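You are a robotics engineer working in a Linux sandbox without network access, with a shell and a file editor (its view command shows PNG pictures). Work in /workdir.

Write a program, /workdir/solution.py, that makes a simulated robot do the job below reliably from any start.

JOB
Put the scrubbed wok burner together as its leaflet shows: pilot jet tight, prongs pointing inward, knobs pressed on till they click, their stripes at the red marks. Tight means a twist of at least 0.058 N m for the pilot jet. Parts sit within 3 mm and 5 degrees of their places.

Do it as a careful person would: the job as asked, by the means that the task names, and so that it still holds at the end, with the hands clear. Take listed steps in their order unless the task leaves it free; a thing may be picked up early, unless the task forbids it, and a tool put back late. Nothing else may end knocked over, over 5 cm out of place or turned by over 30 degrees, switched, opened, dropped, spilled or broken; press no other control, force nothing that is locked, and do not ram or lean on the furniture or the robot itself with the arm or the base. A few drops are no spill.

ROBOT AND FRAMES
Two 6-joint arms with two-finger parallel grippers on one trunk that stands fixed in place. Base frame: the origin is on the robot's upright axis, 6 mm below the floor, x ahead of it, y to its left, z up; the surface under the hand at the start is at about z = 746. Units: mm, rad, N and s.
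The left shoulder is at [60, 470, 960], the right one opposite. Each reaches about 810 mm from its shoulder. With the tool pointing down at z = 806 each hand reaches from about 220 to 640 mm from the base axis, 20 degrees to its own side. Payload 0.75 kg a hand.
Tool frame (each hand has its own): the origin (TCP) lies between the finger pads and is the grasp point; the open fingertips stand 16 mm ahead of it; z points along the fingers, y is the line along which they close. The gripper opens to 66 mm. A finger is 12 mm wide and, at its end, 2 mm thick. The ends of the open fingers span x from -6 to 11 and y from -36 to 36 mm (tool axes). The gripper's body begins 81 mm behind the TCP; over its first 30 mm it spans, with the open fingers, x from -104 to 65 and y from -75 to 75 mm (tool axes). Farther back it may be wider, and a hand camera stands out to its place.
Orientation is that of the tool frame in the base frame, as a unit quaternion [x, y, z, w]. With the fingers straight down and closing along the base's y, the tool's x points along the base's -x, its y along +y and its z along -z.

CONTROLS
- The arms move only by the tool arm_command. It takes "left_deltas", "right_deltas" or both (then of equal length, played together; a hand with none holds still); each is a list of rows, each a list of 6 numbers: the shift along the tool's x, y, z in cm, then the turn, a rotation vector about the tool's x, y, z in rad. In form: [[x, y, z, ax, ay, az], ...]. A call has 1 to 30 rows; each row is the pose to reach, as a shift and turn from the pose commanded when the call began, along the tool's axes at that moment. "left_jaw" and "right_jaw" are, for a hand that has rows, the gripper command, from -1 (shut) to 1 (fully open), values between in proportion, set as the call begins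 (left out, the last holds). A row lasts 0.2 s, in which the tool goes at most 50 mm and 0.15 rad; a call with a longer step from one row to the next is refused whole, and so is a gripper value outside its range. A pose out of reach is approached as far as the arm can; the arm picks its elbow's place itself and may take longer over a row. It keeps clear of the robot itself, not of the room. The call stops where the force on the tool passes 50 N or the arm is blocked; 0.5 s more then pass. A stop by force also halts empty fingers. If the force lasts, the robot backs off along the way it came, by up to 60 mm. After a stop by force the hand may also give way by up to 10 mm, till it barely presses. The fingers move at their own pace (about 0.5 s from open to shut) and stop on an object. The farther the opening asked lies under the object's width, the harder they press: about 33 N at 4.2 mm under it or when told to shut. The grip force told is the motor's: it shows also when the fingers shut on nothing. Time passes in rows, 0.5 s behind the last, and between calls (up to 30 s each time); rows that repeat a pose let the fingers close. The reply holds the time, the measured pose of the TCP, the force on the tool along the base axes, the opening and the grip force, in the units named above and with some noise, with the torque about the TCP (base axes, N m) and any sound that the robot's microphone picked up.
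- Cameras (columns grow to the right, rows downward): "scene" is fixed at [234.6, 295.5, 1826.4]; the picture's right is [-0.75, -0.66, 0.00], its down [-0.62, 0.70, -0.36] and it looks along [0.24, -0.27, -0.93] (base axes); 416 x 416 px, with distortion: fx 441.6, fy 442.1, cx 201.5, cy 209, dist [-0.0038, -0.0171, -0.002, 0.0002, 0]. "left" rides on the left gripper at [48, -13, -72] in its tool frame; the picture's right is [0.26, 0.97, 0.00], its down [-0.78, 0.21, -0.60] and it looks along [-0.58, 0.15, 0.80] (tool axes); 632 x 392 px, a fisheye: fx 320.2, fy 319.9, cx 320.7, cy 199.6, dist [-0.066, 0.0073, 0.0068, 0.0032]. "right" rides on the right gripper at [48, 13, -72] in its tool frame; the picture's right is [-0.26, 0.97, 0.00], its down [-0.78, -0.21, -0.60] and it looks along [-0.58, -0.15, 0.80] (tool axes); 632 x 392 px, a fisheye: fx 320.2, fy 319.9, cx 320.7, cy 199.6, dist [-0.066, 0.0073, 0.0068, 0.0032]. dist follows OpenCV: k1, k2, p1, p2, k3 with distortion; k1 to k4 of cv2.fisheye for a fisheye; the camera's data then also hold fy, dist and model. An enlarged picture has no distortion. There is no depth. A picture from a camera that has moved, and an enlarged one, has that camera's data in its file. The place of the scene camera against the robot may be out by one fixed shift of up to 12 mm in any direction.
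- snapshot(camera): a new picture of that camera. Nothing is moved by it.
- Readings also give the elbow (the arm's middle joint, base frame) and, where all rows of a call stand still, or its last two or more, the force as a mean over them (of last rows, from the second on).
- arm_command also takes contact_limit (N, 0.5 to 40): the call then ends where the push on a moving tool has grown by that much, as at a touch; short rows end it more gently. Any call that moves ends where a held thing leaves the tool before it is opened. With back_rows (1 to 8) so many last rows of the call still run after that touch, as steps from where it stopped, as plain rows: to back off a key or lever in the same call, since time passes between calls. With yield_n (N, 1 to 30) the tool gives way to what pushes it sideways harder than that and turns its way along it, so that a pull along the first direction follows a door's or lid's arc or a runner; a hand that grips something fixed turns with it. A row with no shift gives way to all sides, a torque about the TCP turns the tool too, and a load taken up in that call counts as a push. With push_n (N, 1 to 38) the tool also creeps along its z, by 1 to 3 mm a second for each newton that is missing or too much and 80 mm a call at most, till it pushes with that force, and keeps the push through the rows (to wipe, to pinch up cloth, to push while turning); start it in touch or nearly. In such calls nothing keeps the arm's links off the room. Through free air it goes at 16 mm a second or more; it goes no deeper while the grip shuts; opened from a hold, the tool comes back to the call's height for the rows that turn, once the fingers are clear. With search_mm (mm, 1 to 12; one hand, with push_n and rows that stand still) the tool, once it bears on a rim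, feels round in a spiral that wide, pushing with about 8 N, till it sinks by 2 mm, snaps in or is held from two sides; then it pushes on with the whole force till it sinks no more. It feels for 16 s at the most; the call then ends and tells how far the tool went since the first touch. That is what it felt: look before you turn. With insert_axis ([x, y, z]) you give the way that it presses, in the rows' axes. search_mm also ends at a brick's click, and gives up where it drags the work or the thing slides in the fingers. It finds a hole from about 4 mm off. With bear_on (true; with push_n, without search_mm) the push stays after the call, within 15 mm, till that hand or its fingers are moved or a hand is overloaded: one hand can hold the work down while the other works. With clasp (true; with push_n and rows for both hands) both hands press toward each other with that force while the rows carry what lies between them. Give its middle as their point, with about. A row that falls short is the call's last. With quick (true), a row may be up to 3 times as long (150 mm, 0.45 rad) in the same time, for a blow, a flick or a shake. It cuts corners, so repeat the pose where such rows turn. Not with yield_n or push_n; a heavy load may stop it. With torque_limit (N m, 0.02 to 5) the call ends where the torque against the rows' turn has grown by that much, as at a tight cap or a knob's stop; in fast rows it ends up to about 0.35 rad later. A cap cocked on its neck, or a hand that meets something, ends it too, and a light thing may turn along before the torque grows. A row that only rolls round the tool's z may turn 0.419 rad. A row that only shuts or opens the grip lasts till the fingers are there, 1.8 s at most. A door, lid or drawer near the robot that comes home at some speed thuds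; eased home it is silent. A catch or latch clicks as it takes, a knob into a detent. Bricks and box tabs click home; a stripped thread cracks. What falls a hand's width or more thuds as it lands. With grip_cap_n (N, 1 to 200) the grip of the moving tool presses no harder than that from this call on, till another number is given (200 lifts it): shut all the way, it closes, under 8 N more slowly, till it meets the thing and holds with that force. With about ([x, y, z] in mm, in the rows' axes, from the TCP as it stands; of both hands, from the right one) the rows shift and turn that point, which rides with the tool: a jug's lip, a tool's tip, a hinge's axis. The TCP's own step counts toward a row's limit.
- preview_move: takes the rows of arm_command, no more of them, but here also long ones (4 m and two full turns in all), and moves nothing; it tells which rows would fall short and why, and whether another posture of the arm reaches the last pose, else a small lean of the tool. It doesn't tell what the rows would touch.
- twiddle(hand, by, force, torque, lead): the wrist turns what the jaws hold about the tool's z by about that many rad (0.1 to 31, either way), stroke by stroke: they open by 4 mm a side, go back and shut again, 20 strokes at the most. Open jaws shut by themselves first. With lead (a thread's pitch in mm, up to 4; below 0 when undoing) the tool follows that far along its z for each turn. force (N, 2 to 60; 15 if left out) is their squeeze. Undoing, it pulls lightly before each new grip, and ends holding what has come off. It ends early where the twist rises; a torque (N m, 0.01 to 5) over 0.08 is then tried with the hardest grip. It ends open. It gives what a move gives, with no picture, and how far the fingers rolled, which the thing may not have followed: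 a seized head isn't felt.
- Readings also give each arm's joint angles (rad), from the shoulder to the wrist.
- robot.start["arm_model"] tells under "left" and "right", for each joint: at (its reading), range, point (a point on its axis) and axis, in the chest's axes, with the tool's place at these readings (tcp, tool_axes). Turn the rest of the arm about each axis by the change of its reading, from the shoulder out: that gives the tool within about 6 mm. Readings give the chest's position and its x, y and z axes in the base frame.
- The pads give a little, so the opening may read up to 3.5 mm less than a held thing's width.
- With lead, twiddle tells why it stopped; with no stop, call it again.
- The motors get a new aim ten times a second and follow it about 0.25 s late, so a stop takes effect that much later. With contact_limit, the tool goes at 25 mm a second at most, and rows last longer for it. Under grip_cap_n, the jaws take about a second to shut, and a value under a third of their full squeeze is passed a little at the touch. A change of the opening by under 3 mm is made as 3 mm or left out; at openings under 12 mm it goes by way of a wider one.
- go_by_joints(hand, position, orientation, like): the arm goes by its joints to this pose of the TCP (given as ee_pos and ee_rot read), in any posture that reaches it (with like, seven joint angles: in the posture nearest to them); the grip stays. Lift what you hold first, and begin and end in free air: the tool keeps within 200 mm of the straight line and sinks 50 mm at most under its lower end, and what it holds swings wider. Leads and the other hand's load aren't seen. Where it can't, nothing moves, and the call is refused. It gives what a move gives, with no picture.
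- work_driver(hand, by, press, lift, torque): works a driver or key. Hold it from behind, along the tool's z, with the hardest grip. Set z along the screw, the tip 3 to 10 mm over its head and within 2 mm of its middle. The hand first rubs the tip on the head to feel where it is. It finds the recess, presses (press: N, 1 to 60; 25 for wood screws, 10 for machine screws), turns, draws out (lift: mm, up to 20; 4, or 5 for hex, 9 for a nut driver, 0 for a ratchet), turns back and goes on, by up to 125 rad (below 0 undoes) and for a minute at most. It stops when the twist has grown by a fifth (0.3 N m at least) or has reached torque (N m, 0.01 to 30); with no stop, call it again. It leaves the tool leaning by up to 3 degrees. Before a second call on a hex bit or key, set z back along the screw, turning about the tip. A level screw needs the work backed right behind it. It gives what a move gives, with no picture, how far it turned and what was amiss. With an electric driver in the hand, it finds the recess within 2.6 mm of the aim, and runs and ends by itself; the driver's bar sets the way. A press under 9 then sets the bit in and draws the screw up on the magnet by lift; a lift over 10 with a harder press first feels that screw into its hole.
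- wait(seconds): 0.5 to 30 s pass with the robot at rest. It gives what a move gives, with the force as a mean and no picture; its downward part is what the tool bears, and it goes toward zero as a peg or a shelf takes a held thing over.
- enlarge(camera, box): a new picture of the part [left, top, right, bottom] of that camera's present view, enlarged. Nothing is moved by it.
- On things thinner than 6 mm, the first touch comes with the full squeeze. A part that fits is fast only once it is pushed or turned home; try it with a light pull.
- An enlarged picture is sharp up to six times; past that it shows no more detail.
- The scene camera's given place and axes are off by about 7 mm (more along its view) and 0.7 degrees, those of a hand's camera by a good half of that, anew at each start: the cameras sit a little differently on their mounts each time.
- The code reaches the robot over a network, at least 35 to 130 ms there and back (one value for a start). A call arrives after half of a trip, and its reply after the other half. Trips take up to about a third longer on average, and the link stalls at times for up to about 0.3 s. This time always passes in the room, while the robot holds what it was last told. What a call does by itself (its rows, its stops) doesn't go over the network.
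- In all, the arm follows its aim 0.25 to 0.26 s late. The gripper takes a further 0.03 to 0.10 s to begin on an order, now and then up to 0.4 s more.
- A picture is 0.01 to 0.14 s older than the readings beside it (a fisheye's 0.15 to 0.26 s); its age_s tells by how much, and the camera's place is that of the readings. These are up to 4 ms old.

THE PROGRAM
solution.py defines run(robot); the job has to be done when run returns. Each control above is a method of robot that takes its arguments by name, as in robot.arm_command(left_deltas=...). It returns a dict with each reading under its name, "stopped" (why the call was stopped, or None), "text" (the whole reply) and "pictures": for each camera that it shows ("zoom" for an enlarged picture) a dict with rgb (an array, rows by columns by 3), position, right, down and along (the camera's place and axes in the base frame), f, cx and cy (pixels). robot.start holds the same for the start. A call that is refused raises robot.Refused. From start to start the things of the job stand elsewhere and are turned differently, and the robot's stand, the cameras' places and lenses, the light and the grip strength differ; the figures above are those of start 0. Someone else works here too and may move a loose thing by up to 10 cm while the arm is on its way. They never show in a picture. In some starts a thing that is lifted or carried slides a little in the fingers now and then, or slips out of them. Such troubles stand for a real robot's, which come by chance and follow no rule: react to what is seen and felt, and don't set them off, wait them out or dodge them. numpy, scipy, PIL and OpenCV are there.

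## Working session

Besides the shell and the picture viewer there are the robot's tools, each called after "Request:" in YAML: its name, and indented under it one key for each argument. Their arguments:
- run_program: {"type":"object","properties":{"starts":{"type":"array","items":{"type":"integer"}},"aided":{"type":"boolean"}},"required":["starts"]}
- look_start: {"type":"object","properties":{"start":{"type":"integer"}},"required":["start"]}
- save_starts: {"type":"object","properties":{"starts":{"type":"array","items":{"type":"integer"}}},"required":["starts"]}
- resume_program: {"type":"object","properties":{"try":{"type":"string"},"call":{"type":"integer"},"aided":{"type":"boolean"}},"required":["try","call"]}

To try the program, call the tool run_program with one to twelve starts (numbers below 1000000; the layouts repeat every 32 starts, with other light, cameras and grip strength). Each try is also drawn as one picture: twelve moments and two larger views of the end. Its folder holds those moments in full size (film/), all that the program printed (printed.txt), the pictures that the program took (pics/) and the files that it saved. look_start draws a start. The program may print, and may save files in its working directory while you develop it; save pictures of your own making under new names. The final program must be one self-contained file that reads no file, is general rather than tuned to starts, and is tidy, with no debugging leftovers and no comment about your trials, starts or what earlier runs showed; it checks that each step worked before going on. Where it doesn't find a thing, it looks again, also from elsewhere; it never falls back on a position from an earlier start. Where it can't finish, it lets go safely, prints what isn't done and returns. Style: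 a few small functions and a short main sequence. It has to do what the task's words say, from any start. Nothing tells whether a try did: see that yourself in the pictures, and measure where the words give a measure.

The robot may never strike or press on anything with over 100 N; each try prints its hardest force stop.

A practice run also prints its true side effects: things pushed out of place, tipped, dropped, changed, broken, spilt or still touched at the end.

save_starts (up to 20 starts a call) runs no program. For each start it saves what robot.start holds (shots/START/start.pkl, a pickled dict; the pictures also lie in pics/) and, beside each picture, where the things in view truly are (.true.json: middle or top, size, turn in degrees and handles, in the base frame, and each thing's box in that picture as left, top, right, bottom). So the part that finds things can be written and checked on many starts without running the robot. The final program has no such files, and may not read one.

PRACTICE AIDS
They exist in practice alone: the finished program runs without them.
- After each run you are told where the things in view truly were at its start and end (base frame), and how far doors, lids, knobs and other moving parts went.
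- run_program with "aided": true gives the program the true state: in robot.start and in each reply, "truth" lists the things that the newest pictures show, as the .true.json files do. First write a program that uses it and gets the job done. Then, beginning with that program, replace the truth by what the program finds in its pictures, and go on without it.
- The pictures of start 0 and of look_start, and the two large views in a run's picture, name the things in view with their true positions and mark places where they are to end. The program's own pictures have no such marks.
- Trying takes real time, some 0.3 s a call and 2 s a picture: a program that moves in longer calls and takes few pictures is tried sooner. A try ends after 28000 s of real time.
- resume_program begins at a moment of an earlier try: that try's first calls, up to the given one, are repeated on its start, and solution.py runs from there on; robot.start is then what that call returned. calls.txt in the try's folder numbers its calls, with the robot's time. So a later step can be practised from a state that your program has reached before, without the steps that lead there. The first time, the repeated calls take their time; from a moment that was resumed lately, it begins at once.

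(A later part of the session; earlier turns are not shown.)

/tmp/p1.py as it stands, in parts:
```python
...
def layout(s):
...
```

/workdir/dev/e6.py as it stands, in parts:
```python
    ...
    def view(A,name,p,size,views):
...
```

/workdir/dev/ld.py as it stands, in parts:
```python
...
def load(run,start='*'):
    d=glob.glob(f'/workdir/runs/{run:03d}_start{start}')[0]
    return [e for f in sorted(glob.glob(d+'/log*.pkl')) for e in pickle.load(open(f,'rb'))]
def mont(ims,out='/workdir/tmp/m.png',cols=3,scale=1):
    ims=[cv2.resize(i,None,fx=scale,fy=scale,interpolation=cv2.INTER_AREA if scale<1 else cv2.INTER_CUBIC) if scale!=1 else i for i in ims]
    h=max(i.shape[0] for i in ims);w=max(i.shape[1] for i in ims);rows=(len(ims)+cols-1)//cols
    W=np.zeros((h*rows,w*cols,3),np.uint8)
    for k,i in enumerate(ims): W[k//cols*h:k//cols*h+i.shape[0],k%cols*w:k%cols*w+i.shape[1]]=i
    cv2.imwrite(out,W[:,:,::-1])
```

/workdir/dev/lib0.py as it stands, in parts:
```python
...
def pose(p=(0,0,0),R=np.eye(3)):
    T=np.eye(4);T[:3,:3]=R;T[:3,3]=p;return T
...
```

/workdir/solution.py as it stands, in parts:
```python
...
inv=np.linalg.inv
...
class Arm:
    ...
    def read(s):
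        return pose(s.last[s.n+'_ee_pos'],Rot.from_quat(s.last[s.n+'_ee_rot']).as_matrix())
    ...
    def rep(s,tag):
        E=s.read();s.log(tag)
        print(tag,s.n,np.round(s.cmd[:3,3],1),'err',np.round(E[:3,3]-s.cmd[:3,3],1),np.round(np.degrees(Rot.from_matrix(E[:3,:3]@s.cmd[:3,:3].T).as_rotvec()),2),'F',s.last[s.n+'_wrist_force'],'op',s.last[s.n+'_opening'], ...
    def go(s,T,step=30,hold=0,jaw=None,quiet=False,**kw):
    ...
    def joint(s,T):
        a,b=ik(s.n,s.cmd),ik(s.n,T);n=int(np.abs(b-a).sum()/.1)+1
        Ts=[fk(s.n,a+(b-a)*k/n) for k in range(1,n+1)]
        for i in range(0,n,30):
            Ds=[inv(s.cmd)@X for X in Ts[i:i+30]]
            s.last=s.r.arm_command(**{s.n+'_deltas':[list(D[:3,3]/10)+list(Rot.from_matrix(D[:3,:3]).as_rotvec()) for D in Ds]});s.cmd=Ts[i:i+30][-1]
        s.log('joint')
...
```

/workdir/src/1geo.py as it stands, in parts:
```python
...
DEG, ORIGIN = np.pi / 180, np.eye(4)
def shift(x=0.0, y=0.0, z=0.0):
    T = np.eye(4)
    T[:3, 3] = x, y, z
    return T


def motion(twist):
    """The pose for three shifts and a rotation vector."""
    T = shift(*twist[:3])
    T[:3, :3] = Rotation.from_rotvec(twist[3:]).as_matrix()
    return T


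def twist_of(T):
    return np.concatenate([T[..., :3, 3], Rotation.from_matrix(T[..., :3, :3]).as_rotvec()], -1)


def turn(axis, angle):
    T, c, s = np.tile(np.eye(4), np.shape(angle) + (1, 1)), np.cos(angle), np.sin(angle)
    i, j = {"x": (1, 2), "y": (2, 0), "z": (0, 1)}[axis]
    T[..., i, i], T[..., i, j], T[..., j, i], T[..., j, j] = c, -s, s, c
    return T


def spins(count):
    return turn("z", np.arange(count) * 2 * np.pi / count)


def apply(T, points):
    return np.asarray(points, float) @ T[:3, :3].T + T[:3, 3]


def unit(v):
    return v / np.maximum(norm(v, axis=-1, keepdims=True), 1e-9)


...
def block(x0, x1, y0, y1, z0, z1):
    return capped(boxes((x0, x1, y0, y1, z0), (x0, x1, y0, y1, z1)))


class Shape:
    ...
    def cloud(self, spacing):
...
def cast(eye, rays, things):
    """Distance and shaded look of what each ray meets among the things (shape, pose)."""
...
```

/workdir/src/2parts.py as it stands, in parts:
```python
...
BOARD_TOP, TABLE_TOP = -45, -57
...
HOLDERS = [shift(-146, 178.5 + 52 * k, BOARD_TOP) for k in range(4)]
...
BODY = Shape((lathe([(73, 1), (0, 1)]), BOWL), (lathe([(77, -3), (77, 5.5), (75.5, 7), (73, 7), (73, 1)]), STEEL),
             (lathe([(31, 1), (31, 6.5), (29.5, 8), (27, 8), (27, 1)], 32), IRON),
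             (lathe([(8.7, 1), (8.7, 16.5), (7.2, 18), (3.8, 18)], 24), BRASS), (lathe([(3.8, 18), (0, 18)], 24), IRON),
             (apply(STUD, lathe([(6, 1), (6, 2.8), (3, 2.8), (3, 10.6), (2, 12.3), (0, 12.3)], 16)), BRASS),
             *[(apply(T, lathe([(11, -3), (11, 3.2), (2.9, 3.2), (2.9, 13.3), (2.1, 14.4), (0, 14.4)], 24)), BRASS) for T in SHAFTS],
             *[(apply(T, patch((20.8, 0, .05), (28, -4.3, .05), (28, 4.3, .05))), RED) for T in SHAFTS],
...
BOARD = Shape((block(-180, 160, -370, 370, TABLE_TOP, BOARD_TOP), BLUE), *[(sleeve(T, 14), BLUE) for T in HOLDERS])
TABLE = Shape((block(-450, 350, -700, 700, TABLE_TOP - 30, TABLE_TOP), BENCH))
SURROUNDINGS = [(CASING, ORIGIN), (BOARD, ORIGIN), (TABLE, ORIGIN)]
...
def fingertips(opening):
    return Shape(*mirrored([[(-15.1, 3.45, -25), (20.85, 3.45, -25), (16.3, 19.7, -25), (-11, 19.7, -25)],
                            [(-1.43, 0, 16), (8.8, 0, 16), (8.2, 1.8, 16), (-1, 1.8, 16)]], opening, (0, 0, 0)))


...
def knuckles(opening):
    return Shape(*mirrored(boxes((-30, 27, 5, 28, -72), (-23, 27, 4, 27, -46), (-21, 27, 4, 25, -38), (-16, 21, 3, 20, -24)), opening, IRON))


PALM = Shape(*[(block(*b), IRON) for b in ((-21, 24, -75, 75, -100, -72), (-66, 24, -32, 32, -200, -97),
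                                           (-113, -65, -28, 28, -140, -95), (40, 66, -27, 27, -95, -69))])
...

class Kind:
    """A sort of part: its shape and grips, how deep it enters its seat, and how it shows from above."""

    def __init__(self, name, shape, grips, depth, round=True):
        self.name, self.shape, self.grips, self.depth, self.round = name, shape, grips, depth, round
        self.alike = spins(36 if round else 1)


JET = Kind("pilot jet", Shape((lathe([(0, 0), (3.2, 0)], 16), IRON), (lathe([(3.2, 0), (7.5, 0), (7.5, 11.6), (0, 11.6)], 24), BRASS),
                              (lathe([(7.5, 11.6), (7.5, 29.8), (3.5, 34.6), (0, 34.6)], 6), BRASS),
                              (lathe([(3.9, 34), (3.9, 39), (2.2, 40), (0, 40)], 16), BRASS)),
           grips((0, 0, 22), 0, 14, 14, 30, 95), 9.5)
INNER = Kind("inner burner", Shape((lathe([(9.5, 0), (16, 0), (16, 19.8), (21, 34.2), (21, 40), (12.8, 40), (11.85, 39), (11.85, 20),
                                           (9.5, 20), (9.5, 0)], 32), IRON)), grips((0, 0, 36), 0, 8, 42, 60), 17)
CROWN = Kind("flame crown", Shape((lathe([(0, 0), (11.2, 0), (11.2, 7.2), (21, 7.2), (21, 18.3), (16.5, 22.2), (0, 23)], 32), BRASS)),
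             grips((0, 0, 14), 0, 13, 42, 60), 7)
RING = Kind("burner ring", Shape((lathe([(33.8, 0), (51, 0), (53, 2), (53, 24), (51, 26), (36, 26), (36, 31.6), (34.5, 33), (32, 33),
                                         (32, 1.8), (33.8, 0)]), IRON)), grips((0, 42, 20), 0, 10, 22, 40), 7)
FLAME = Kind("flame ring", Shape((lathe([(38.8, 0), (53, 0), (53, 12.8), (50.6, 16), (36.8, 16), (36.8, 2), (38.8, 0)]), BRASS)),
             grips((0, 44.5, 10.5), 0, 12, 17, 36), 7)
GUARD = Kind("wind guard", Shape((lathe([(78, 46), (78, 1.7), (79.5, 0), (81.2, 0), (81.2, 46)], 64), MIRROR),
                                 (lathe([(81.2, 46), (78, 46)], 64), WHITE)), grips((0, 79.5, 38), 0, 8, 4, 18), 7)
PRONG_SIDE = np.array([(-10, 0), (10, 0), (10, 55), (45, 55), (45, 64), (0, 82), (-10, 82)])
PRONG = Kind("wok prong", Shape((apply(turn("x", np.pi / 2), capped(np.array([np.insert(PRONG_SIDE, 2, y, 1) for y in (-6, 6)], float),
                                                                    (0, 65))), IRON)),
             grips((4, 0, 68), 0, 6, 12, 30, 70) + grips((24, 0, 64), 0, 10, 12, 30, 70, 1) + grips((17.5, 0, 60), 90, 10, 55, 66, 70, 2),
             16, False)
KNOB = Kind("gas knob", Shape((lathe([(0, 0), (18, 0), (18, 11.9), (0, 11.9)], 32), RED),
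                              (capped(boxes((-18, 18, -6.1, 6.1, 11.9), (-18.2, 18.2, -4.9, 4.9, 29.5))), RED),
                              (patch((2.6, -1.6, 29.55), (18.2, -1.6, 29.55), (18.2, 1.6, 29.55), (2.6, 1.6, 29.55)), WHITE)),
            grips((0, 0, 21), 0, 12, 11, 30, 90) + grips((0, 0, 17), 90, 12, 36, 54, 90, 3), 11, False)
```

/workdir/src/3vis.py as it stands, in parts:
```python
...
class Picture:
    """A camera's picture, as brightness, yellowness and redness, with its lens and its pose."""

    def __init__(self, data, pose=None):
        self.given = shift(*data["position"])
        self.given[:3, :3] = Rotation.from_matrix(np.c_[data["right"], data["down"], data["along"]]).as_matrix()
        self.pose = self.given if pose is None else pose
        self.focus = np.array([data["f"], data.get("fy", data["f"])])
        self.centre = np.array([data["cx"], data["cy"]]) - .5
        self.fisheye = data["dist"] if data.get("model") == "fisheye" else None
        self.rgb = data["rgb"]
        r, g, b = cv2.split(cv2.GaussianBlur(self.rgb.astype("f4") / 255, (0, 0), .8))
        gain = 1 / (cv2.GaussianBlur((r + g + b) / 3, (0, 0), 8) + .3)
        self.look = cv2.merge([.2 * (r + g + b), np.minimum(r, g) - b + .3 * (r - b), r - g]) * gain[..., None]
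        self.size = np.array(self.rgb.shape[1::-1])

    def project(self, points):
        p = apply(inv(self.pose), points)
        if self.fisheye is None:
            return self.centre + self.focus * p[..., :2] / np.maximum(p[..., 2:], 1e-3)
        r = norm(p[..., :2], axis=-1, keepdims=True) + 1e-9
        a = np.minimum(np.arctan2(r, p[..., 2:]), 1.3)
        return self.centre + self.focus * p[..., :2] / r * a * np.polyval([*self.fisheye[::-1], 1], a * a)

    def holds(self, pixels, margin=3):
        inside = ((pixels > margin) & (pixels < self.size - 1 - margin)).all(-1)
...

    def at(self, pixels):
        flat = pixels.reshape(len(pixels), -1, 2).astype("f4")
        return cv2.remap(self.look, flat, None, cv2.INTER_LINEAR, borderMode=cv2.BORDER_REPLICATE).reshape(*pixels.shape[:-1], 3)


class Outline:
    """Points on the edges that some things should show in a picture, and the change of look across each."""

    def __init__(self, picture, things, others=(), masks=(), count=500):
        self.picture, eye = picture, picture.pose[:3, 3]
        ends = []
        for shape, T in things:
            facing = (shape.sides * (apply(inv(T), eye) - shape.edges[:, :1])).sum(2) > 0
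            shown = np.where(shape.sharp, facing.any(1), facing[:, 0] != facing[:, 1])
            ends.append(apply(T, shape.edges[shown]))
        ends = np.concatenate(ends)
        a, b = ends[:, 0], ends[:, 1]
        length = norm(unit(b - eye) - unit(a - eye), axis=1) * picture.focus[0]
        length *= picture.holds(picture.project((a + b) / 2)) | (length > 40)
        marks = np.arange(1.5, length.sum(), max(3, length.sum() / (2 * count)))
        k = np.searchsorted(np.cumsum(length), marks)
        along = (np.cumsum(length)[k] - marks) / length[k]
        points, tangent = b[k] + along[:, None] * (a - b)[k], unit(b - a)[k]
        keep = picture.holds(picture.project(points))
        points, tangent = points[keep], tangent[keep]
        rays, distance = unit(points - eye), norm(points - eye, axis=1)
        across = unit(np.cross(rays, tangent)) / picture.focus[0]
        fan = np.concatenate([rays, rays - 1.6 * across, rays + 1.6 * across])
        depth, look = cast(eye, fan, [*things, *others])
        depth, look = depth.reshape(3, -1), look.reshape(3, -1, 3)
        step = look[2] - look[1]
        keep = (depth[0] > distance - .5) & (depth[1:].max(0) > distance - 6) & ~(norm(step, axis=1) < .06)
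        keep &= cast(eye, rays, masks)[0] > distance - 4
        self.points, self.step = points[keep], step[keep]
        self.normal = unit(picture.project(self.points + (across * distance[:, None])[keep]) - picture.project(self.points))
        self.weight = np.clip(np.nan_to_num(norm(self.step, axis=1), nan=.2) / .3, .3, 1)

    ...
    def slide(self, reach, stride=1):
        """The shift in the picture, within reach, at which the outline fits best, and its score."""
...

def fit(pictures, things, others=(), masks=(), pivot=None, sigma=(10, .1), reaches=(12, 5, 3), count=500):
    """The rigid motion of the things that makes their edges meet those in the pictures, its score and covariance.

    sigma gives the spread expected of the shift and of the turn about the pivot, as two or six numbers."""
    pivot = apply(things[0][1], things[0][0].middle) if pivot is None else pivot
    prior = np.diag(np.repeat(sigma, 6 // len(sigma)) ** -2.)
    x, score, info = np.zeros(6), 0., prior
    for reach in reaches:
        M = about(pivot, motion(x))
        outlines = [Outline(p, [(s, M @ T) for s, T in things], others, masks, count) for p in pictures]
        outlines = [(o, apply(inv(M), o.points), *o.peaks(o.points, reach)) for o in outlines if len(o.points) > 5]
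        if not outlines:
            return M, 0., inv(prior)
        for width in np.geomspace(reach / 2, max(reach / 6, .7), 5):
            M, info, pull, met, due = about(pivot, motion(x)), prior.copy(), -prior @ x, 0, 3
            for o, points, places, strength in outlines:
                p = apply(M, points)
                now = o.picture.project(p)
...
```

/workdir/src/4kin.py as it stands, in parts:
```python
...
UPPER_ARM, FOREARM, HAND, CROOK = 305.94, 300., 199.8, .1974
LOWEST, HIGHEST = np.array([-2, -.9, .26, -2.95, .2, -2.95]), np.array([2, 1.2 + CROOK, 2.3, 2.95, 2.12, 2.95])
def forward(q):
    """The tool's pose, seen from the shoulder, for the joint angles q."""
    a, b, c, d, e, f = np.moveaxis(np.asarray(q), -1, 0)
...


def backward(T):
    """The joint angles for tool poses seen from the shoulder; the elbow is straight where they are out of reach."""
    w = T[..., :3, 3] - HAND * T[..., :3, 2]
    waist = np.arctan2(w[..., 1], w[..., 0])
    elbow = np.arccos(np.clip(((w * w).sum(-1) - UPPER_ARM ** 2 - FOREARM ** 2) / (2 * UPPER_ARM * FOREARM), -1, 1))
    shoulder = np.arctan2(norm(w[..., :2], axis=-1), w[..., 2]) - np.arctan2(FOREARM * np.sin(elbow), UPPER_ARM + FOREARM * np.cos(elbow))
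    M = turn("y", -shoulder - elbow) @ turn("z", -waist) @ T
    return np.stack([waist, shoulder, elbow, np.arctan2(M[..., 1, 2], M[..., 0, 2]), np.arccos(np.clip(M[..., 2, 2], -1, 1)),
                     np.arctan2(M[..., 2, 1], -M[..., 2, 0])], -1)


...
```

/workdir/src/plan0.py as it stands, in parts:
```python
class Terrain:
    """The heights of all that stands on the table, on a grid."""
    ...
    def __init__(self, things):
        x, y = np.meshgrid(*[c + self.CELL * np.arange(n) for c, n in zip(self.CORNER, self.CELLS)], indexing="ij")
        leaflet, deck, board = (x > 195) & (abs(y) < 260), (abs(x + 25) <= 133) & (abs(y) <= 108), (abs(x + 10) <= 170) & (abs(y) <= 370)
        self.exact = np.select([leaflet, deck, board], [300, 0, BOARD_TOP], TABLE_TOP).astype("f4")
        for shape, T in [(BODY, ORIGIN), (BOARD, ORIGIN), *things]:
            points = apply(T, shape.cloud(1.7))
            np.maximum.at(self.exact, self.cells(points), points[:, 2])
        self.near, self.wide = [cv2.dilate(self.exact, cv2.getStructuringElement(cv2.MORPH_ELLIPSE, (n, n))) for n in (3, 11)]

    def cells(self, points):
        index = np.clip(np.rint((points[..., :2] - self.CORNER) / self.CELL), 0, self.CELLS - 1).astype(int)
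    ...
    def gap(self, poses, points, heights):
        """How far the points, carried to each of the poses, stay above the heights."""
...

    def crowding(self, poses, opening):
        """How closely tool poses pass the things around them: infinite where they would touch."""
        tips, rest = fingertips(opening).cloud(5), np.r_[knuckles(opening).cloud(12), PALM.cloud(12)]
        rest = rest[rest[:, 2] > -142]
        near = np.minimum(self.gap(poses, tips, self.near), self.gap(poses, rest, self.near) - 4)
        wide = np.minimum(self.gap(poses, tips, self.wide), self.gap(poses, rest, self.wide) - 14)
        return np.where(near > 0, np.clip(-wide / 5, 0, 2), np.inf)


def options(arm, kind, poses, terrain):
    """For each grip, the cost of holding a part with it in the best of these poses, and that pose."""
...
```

View /workdir/tmp/m.png

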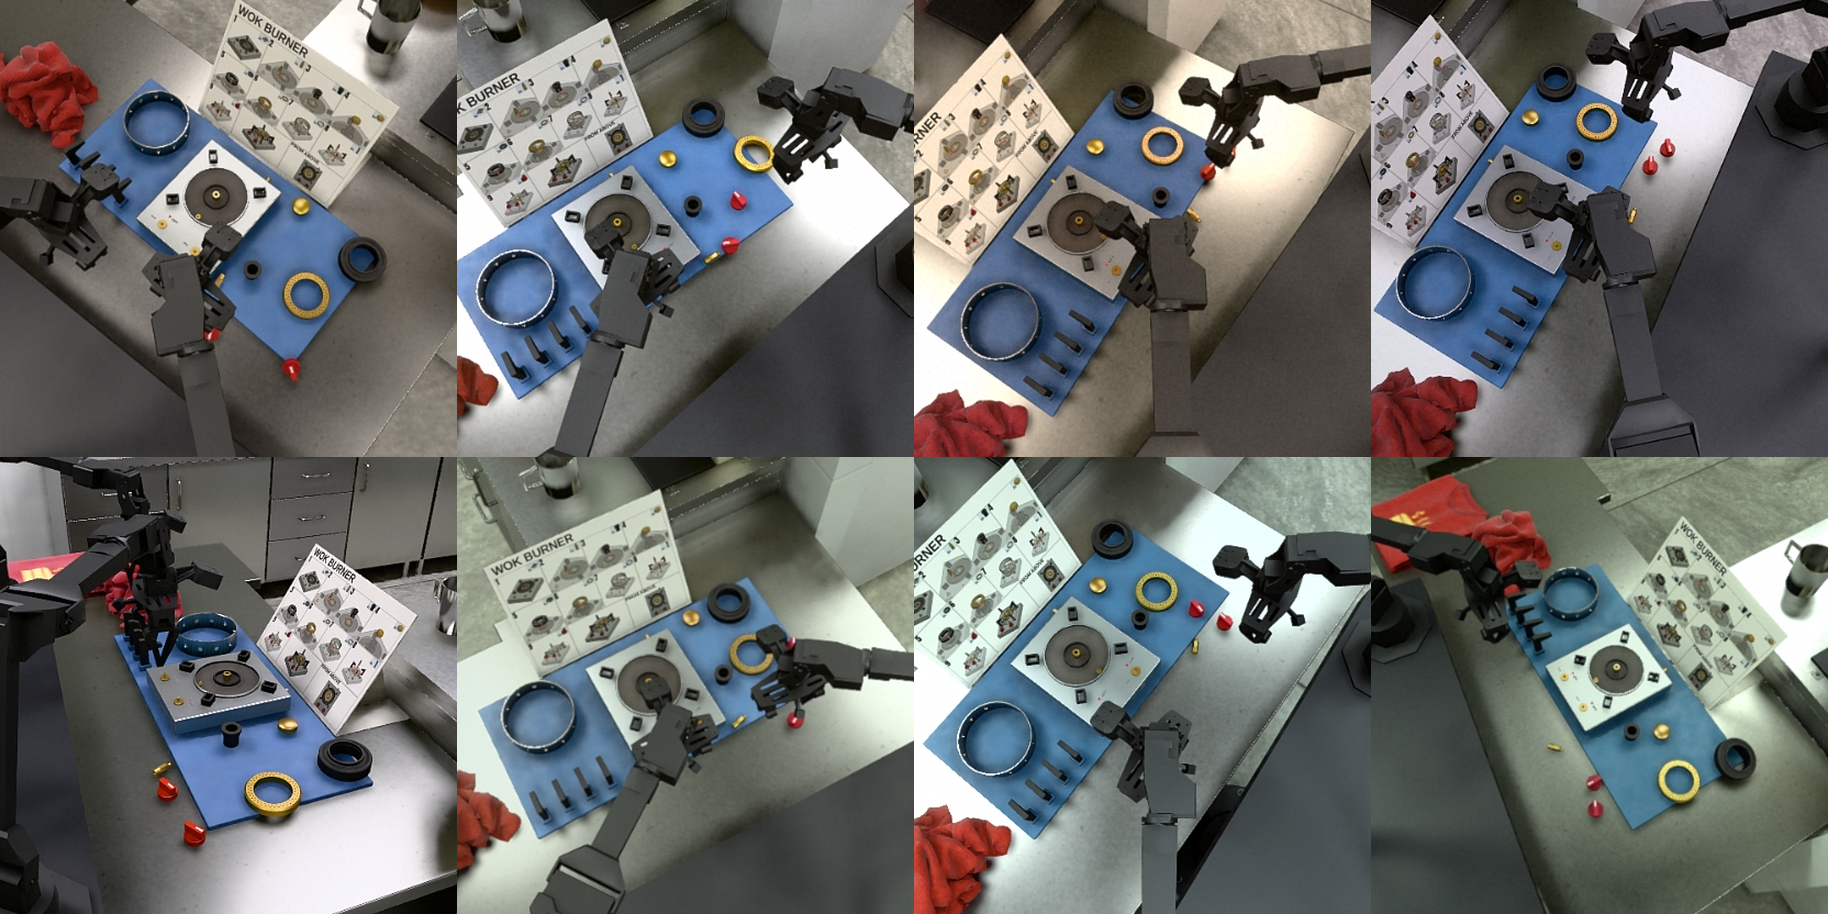

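```bash
cd /tmp; cat > p2.py <<'E'
from p1 import *
import pickle
sys.path.insert(0,'/workdir/dev');from ld import mont
ims=[]
for s in range(32):
    d=pickle.load(open(f'/workdir/shots/{s}/start.pkl','rb'));W,P=layout(s);p=Picture(d['pictures']['scene']);p.pose=W@p.given
    if abs(p.pose[2,2])<.88: print(s,p.given[:3,3],p.given[:3,2],p.focus)
    if s not in (0,2,5,9,11,13,19,22,24,26,27,29): continue
    y,x=np.meshgrid(np.arange(700,-700,-2.5),np.arange(400,-500,-2.5))
    I=cv2.remap(p.rgb,p.project(np.stack([x,y,x*0-57],2)).astype('f4'),None,cv2.INTER_LINEAR)
    for X in (-350,-300,200): cv2.line(I,(0,int((400-X)/2.5)),(560,int((400-X)/2.5)),(0,255,0))
    for Y in (-400,-250,250,400): cv2.line(I,(int((700-Y)/2.5),0),(int((700-Y)/2.5),360),(255,255,0))
    ims.append(I)
mont(ims,cols=3)
E
OMP_NUM_THREADS=1 python3 p2.py
```

```text
24 [  146.  -1010.6  1541.1] [ 0.2  0.8 -0.5] [565.6 566.3]
```

View /workdir/tmp/m.png

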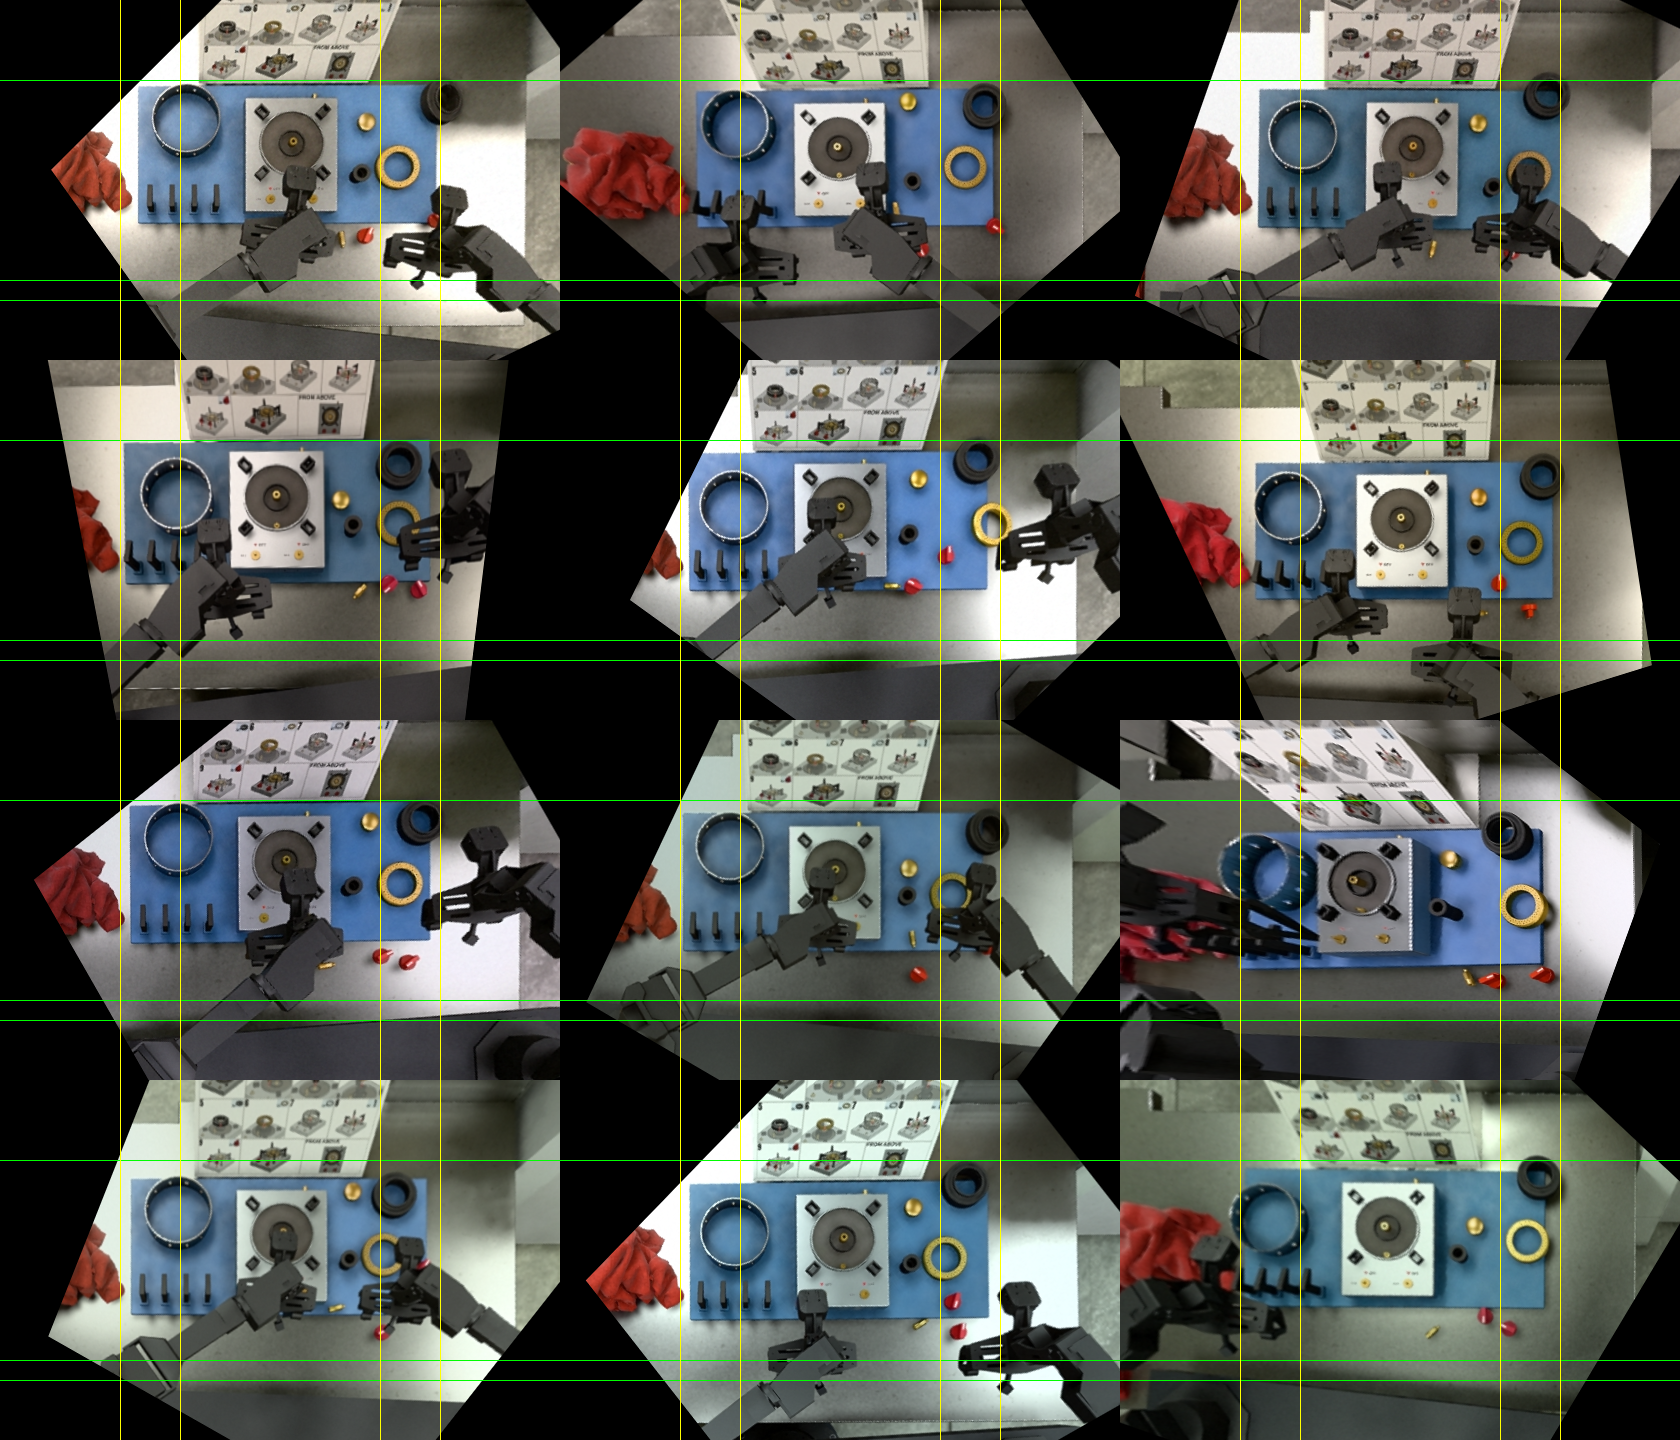

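```bash
cd /workdir/src; python3 - <<'E'
s=open('3vis.py').read()
s=s.replace('''with its lens and its pose."""

    def __init__(self, data, pose=None):''','''with its lens, its pose and what blocks its view."""

    def __init__(self, data, pose=None, masks=()):''')
s=s.replace('''        self.focus = np.array([data["f"]''','''        self.masks = [(shape, inv(self.pose) @ T) for shape, T in masks]
        self.focus = np.array([data["f"]''')
s=s.replace('''    def at(self, pixels):''','''    def free(self, rays):
        """How far the view is free along these rays."""
        return cast(np.zeros(3), rays @ self.pose[:3, :3], self.masks)[0]

    def at(self, pixels):''')
s=s.replace("others=(), masks=(), count=500","others=(), count=500").replace("others=(), masks=(), pivot","others=(), pivot").replace("others, masks, count)","others, count)")
s=s.replace('''        keep &= cast(eye, rays, masks)[0] > distance - 4
''','''        aside = across * (3 + picture.focus[0] / 150)
        keep[keep] = picture.free(np.r_[(rays - aside)[keep], (rays + aside)[keep]]).reshape(2, -1).min(0) > distance[keep] - 2
''')
s=s.replace('''    sigma gives the spread expected of the shift and of the turn about the pivot, as two or six numbers."""''','''    sigma gives the spread expected of the shift and of the turn about the pivot: two or six numbers, or a covariance."""''')
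s=s.replace("    prior = np.diag(np.repeat(sigma, 6 // len(sigma)) ** -2.)","    prior = inv(sigma) if np.ndim(sigma) == 2 else np.diag(np.repeat(sigma, 6 // len(sigma)) ** -2.)")
open('3vis.py','w').write(s)
s=open('plan0.py').read()
s=s.replace('''        leaflet, deck, board = (x > 195) & (abs(y) < 260), (abs(x + 25) <= 133) & (abs(y) <= 108), (abs(x + 10) <= 170) & (abs(y) <= 370)
        self.exact = np.select([leaflet, deck, board], [300, 0, BOARD_TOP], TABLE_TOP).astype("f4")''','''        deck, board = (abs(x + 25) <= 133) & (abs(y) <= 108), (abs(x + 10) <= 170) & (abs(y) <= 370)
        leaflet, cloth = (x > 160) & (abs(y) < 240), (y > 380) & (abs(x + 30) < 140)
        self.exact = np.select([deck, board, leaflet, cloth], [0, BOARD_TOP, 4 * (x - 170), np.minimum(.6 * (y - 445), 100)], TABLE_TOP)''')
open('plan0.py','w').write(s)
s=open('2parts.py').read()
s=s.replace("block(-450, 350, -700, 700,","block(-420, 300, -595, 700,")
s=s.replace('''    def __init__(self, name, shape, grips, depth, round=True):
        self.name, self.shape, self.grips, self.depth, self.round = name, shape, grips, depth, round
''','''    def __init__(self, name, shape, grips, depth, spot, tilts=(0,), round=True):
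        self.name, self.shape, self.grips, self.depth, self.spot, self.tilts, self.round = name, shape, grips, depth, spot, tilts, round
''')
s=s.replace("class Kind:","GOLDEN, DARK, BRIGHT, REDDISH = (0, 1, -1), (-2, 0, -1), (3, 0, 0), (0, 0, 1)\n\n\nclass Kind:")
s=s.replace("30, 95), 9.5)","30, 95), 9.5, (GOLDEN, 0, 11, 10), (90,))").replace("42, 60), 17)","42, 60), 17, (DARK, 0, 21, 35))").replace("42, 60), 7)","42, 60), 7, (GOLDEN, 0, 21, 18))")
s=s.replace("22, 40), 7)","22, 40), 7, (DARK, 32, 53, 24))").replace("17, 36), 7)","17, 36), 7, (GOLDEN, 37, 53, 14))").replace("4, 18), 7)","4, 18), 7, (BRIGHT, 77, 82, 46))")
s=s.replace("16, False)","16, (DARK, 0, 12, 12), (0, 90), False)").replace("11, False)","11, (REDDISH, 0, 18, 15), (0, 30), False)")
open('2parts.py','w').write(s)
E
cat > 5arm.py <<'E'
# ---------------------------------------------------------------- cameras and arms

class Mishap(Exception):
    """A step did not go as planned."""


class Camera:
    def __init__(self, robot, name, hands):
        self.robot, self.name, self.hands = robot, name, hands
        self.lens = Picture(robot.start["pictures"][name])
        self.mount = self.lens.given

    def pose(self):
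        return ORIGIN

    def eye(self):
        return self.pose() @ self.mount

    def picture(self, reply):
        return Picture(next(iter(reply["pictures"].values())), self.eye(), [m for hand in self.hands for m in hand.shapes()])

    def snapshot(self):
        return self.picture(self.robot.snapshot(camera=self.name))

    def zoom(self, point, radius):
        """An enlarged picture of a ball about a point."""
        self.lens.pose, size = self.eye(), self.lens.size
        half = np.clip(self.lens.focus[0] * radius / norm(point - self.eye()[:3, 3]), size[0] / 12, size[1] / 2 - 1)
        centre = np.clip(self.lens.project(point), half, size - half)
        return self.picture(self.robot.enlarge(camera=self.name, box=[int(v) for v in (*(centre - half), *(centre + half))]))


class Arm(Camera):
    """An arm with its camera. Its joints stick, so each is aimed past its goal by the play that friction leaves it."""
    PLAY = np.array([2.2, 14, 7.5, 3.2, 3.5, 1.7]) / 1000
    STIFFNESS = np.array([240, 240, 270, 60, 115, 40]) * 1000
    PAD = np.array([3.6, 0, 12])

    def __init__(self, robot, name, hands):
        super().__init__(robot, name, hands)
        self.side = 1 if name == "left" else -1
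        self.shoulder = self.base = shift(60, 470 * self.side, 960)
        self.errors, self.sightings = np.zeros(9), []
        self.note(robot.start)
        self.mount = inv(self.pose()) @ self.lens.given
        self.aim, self.way, self.sag = self.angles, np.zeros(6), np.zeros(6)

    def note(self, reply):
        self.reply, self.opening = reply, reply[self.name + "_opening"]
        reading = shift(*reply[self.name + "_ee_pos"])
        reading[:3, :3] = Rotation.from_quat(reply[self.name + "_ee_rot"]).as_matrix()
        self.angles = backward(inv(self.shoulder) @ reading)
        self.support = reply.get(self.name + "_mean force", reply[self.name + "_wrist_force"])[2]

    def pose(self, q=None, errors=None):
        errors = self.errors if errors is None else errors
        return shift(*errors[6:]) @ self.base @ forward((self.angles if q is None else q) + errors[:6])

    def solve(self, T):
        return backward(inv(shift(*self.errors[6:]) @ self.base) @ T) - self.errors[:6]

    def shapes(self):
        return [(shape, self.pose()) for shape in (fingertips(round(self.opening)), knuckles(round(self.opening)), PALM)]

    def calibrate(self, eye):
        """Refits the joints' zero errors and the shoulder's place, given where the camera was just seen to be."""
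        self.sightings.append((self.angles, eye @ inv(self.mount)))
        q, seen = map(np.array, zip(*self.sightings))

        def misfit(errors):
            off = twist_of(inv(self.pose(q, errors) @ shift(z=40)) @ seen @ shift(z=40)) / np.repeat([.5, .004], 3)
            return np.r_[off.ravel(), errors / [.03, .01, .01, .04, .03, .05, 25, 25, 15]]
        self.errors = least_squares(misfit, self.errors, loss="soft_l1", x_scale=[.01] * 6 + [5] * 3).x

    def jacobian(self, point):
        """How a point of the tool shifts, and the tool turns, with each joint."""
        now, moved = self.pose() @ shift(*point), self.pose(self.angles + 1e-5 * np.eye(6)) @ shift(*point)
        return np.c_[moved[:, :3, 3] - now[:3, 3], twist_of(moved @ inv(now))[:, 3:]].T / 1e-5

    def send(self, aims, opening=None, **options):
        """Plays one row for each set of joint aims."""
        if opening is not None:
            options[self.name + "_jaw"] = float(np.clip(opening / 33 - 1, -1, 1))
        for first in range(0, len(aims), 30):
            chunk = np.array(aims[first:first + 30])
            rows = twist_of(inv(forward(self.aim)) @ forward(chunk)) * np.repeat([.1, 1], 3)
            self.note(self.robot.arm_command(**{self.name + "_deltas": rows.tolist()}, **options))
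            self.aim = chunk[-1]
            if self.reply["stopped"]:
                self.aim = self.angles + self.sag
                raise Mishap(self.reply["stopped"])
        self.sag = self.aim - self.angles - self.way * self.PLAY

    def jaws(self, opening, **options):
        self.send([self.aim] * 3, opening, **options)

    def jump(self, q):
        """Goes to joint angles by the robot's own means, which also tells what it is then aiming at."""
        T = self.shoulder @ forward(q)
        like = np.insert((q + [0, -CROOK, CROOK, 0, 0, 0]) * np.where([1, 0, 0, 1, 0, 1], -self.side, 1), 2, 0)
        self.note(self.robot.go_by_joints(hand=self.name, position=T[:3, 3].tolist(), like=like.tolist(),
                                          orientation=Rotation.from_matrix(T[:3, :3]).as_quat().tolist()))
        self.aim, self.way, self.sag = q, np.zeros(6), q - self.angles

    def follow(self, *corners, pace=30, opening=None, rest=0):
        """Moves through sets of joint angles, by about pace mm a row."""
        last, aims = self.angles, [self.aim]
        for q in corners:
            self.way = np.where(abs(q - last) > 4e-4, np.sign(q - last), self.way)
            last, aim = q, q + self.sag + self.way * self.PLAY
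            rows = int(abs(aim - aims[-1]) @ [700, 700, 450, 250, 250, 250] / pace) + 1
            aims += list(np.linspace(aims[-1], aim, rows + 1)[1:])
        self.send(aims[1:] + aims[-1:] * rest, opening)

    def glide(self, goal, stride=8):
        """Moves the tool straight to a pose, taking up the joints' slack after each stride."""
        start = self.pose()
        way = twist_of(inv(start) @ goal)
        for share in np.linspace(0, 1, int(max(norm(way[:3]), 60 * norm(way[3:])) / stride) + 2)[1:]:
            self.follow(self.checked(start @ motion(share * way)), pace=15)

    def checked(self, T):
        q = self.solve(T)
        if (q < LOWEST - [0, 0, .1, .08, .1, .08]).any() or (q > HIGHEST + [0, .02, 0, .08, .06, .08]).any():
            raise Mishap("out of reach")
        return q

    def trim(self, goal, point=PAD, within=.4):
        """Brings a point of the tool to its goal, mostly with the wrist, whose joints stick least."""
        weights, reluctance = np.array([1, 1, .4, 25, 25, 25]), np.diag([150., 150, 200, 15, 15, 8])
        for _ in range(10):
            off = np.r_[apply(goal, point) - apply(self.pose(), point), twist_of(goal @ inv(self.pose()))[3:]] * weights
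            if norm(off[:2]) < within and norm(off[2:]) < 1.5 * within:
                return
            J = self.jacobian(point) * weights[:, None]
            self.follow(self.angles + np.linalg.solve(J.T @ J + reluctance ** 2, J.T @ off))


E
cat > 6see.py <<'E'
# ---------------------------------------------------------------- finding things

def lock(pictures, things, others, sigma, reaches):
    """Corrects the pose of a camera's pictures by things whose places are known; returns the score."""
    M, score, _ = fit(pictures, things, others, sigma=sigma, reaches=reaches)
    for picture in pictures:
        picture.pose = inv(M) @ picture.pose
    return score


def lock_roughly(picture, yaws, reach):
    """Finds the burner in a picture whose pose is only roughly known; returns the score."""
    start, things, tries = picture.pose, [(BODY, ORIGIN), *SURROUNDINGS[:2]], []
    for yaw in yaws:
        picture.pose = turn("z", yaw * DEG) @ start
        (right, down), _ = Outline(picture, things[:2], SURROUNDINGS[1:], 150).slide(reach, 2)
        picture.pose = picture.pose @ motion(np.array([0, 0, 0, down, -right, 0]) / picture.focus[0])
        lock([picture], things, SURROUNDINGS[2:], (20, 20, 20, .08, .08, .1), (16, 12, 8, 5))
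        tries.append((lock([picture], things[:1], SURROUNDINGS, (5, .02), (5, 3)), picture.pose))
    score, picture.pose = max(tries, key=lambda t: t[0])
    return score


def spots(picture, kind, known):
    """Rays from the camera to the patches of a picture that look most like a kind of part, the best first."""
    tone, inner, outer, height = kind.spot
    x, y = np.meshgrid(np.arange(-420, 280, 2), np.arange(-600, 500, 2), indexing="ij")
    points = np.stack([x, y, np.full(x.shape, BOARD_TOP + height)], 2)
    pixels, r = picture.project(points), norm(np.mgrid[-outer - 10:outer + 11:2, -outer - 10:outer + 11:2], axis=0)
    on, around = (r >= inner) & (r <= outer), (r > inner - 10) & (r < outer + 10) & ((r < inner - 2) | (r > outer + 2))
    match = cv2.filter2D(picture.at(pixels) @ np.array(tone, "f4"), -1, on / on.sum() - around / around.sum()) * picture.holds(pixels)
    peaks = (match == cv2.dilate(match, np.ones((19, 19)))) & (match > .06)
    rays = unit(points[peaks] - picture.pose[:3, 3])[np.argsort(-match[peaks])]
    return rays[np.isinf(cast(picture.pose[:3, 3], rays, known)[0]) & np.isinf(picture.free(rays))]


def attitudes(kind, tilts):
    """Turns of a part that cover all ways to lie at these tilts."""
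    rolls = spins(1) if kind.round else spins(12)
    return [yaw @ turn("y", tilt * DEG) @ roll for tilt in tilts for yaw in spins(1 + int(14 * np.sin(tilt * DEG))) for roll in rolls]


def search(picture, kind, ray, turns, terrain, others):
    """The best pose, and its score, of a part that lies about where a ray meets the ground, in one of these turns."""
    eye, shape, tries = picture.pose[:3, 3], kind.shape, []
    for R in turns:
        T = terrain.landing(shape, R, eye, ray)
        scale = norm(apply(T, shape.middle) - eye) / picture.focus[0]
        outline = Outline(picture, [(shape, T)], others, 60)
        if len(outline.points) > 8:
            pixels, score = outline.slide(int(10 / scale), 2)
            tries.append((score, shift(*picture.pose[:3, :2] @ pixels * scale) @ T))
    for keep, reaches in ((8, (8, 5)), (3, (5, 3))):
        best, tries = sorted(tries, key=lambda t: -t[0])[:keep], []
        for _, T in best:
            T = terrain.landing(shape, T, eye, unit(apply(T, shape.middle) - eye))
            M, score, _ = fit([picture], [(shape, T)], others, sigma=(3, .2), reaches=reaches, count=200)
            tries.append((score, M @ T))
    return max(tries, key=lambda t: t[0], default=(0, None))


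E
python3 - <<'E'
s=open('plan0.py').read()
s=s.replace('''    def crowding(self''','''    def landing(self, shape, R, eye, ray):
        """The pose of a shape, turned by R, that has come down along a ray with its middle until it rests."""
        centred, height = shift(*-apply(R, shape.middle)) @ R, BOARD_TOP + 20
        for _ in range(3):
            height -= self.gap(shift(*eye + ray * (height - eye[2]) / ray[2]) @ centred, shape.cloud(5), self.firm)
        return shift(*eye + ray * (height - eye[2]) / ray[2]) @ centred

    def crowding(self''').replace('''for n in (3, 11)]
''','''for n in (3, 11)]
        self.firm = cv2.erode(np.where(leaflet | cloth, TABLE_TOP, self.exact), np.ones((5, 5)))
''')
open('plan0.py','w').write(s)
E
cat > 8bench.py <<'E'
# ---------------------------------------------------------------- the workplace

class Part:
    def __init__(self, kind, pose=None):
        self.kind, self.pose, self.seat = kind, pose, None

    def middle(self):
        return apply(self.pose, self.kind.shape.middle)


class Bench:
    """The robot's arms and cameras, and what is known of the parts."""
    LOOKOUTS = np.array([(-60, -280, -40), (-200, -40, -40), (-30, 260, -40), (40, 0, -20)])

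    def __init__(self, robot):
        self.arms = []
        self.arms += [Arm(robot, name, self.arms) for name in ("left", "right")]
        self.scene = Camera(robot, "scene", self.arms)
        self.parts = [Part(PRONG, T) for T in HOLDERS] + [Part(kind) for kind in (GUARD, RING, FLAME, KNOB, KNOB, CROWN, INNER, JET)]

    def things(self, without=None):
        return [(p.kind.shape, p.pose) for p in self.parts if p is not without and p.pose is not None]

    def backdrop(self, without=None):
        return [(BODY, ORIGIN), *SURROUNDINGS, *self.things(without)]

    def find_burner(self):
        self.scene.mount = shift(-580, -10, -800) @ self.scene.lens.given
        picture = self.scene.zoom(np.zeros(3), 420)
        lock_roughly(picture, range(-16, 17, 4), 110)
        self.scene.mount = picture.pose
        pictures = [self.scene.zoom(np.array([-25, 0, 0]), 160), *[self.scene.zoom(p, 240) for p in self.LOOKOUTS[[0, 2]]]]
        if lock(pictures, [(BODY, ORIGIN), (BOARD, ORIGIN)], SURROUNDINGS[::2], (10, .03), (8, 5, 3)) < .3:
            raise Mishap("the burner is not to be seen")
        self.scene.mount = pictures[0].pose
        stand = self.scene.mount @ inv(self.scene.lens.given)
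        for arm in self.arms:
            arm.base = turn("z", twist_of(stand)[5]) @ shift(*-inv(stand)[:3, 3]) @ arm.shoulder

    def find(self, part, camera, views):
        """Searches some pictures of a camera for a part; tells whether it was found."""
        kind, terrain, best = part.kind, Terrain(self.things(part)), (0, None)
        rays = [ray for view in views for ray in spots(view, kind, self.things(part))[:2]]
        for tilts in (kind.tilts, [t for t in range(0, 181, 30) if t not in kind.tilts]):
            for ray in rays:
                point = apply(terrain.landing(kind.shape, turn("y", kind.tilts[0] * DEG), camera.eye()[:3, 3], ray), kind.shape.middle)
                picture = camera.zoom(point, max(150, 1.5 * kind.shape.radius))
                best = max(best, search(picture, kind, ray, attitudes(kind, tilts), terrain, self.backdrop(part)), key=lambda t: t[0])
                if best[0] > .6:
                    part.pose = best[1]
                    return True
        return False


E
cat > mk.sh <<'E'
#!/bin/bash
cd /workdir/src
cat 1geo.py 2parts.py 3vis.py 4kin.py 5arm.py 6see.py plan0.py 8bench.py $(ls 9*.py 2>/dev/null) > /tmp/core.py
cat /tmp/core.py "$@" > ../solution.py
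E
chmod +x mk.sh
cat > x1.py <<'E'
import pickle
def run(robot):
    b=Bench(robot)
    for a in b.arms:
        a.jump(np.array([-a.side*.6,0,1.75,0,1.39,0]))
        a.follow(np.array([a.side*1.2,-.35,2.05,0,1.44,0]))
    out={'truth':robot.start['truth'],'start':robot.start['pictures']['scene'],'z':[]}
    t=[t for t in out['truth'] if 'body' in t['name']][0]
    W=inv(shift(*t['centre'][:2],t['foot_top_z'][0]+45)@turn('z',(t['yaw']+90)*DEG)@shift(17.5))
    e=robot.enlarge
    class R:
        def enlarge(s,**k):
            r=e(**k);out['z'].append(r['pictures']['zoom']);out['truth2']=r.get('truth');return r
    b.scene.robot=R()
    b.find_burner()
    print(twist_of(b.scene.mount@inv(W@b.scene.lens.given)).round(3))
    r=robot.snapshot(camera='scene');out['full']=r['pictures']['scene'];out['truth']=r['truth']
    for p in b.LOOKOUTS: b.scene.zoom(p,300)
    out['names']=[]
    for t in out['truth']:
        if t['name'] in [k.name for k in (GUARD,RING,FLAME,KNOB,CROWN,INNER,JET)]:
            b.scene.zoom(apply(W,t['centre']),150);b.scene.zoom(apply(W,t['centre']),60);out['names'].append(t)
    pickle.dump(out,open('survey.pkl','wb'))
E
./mk.sh x1.py
```

```text
(no output)
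```

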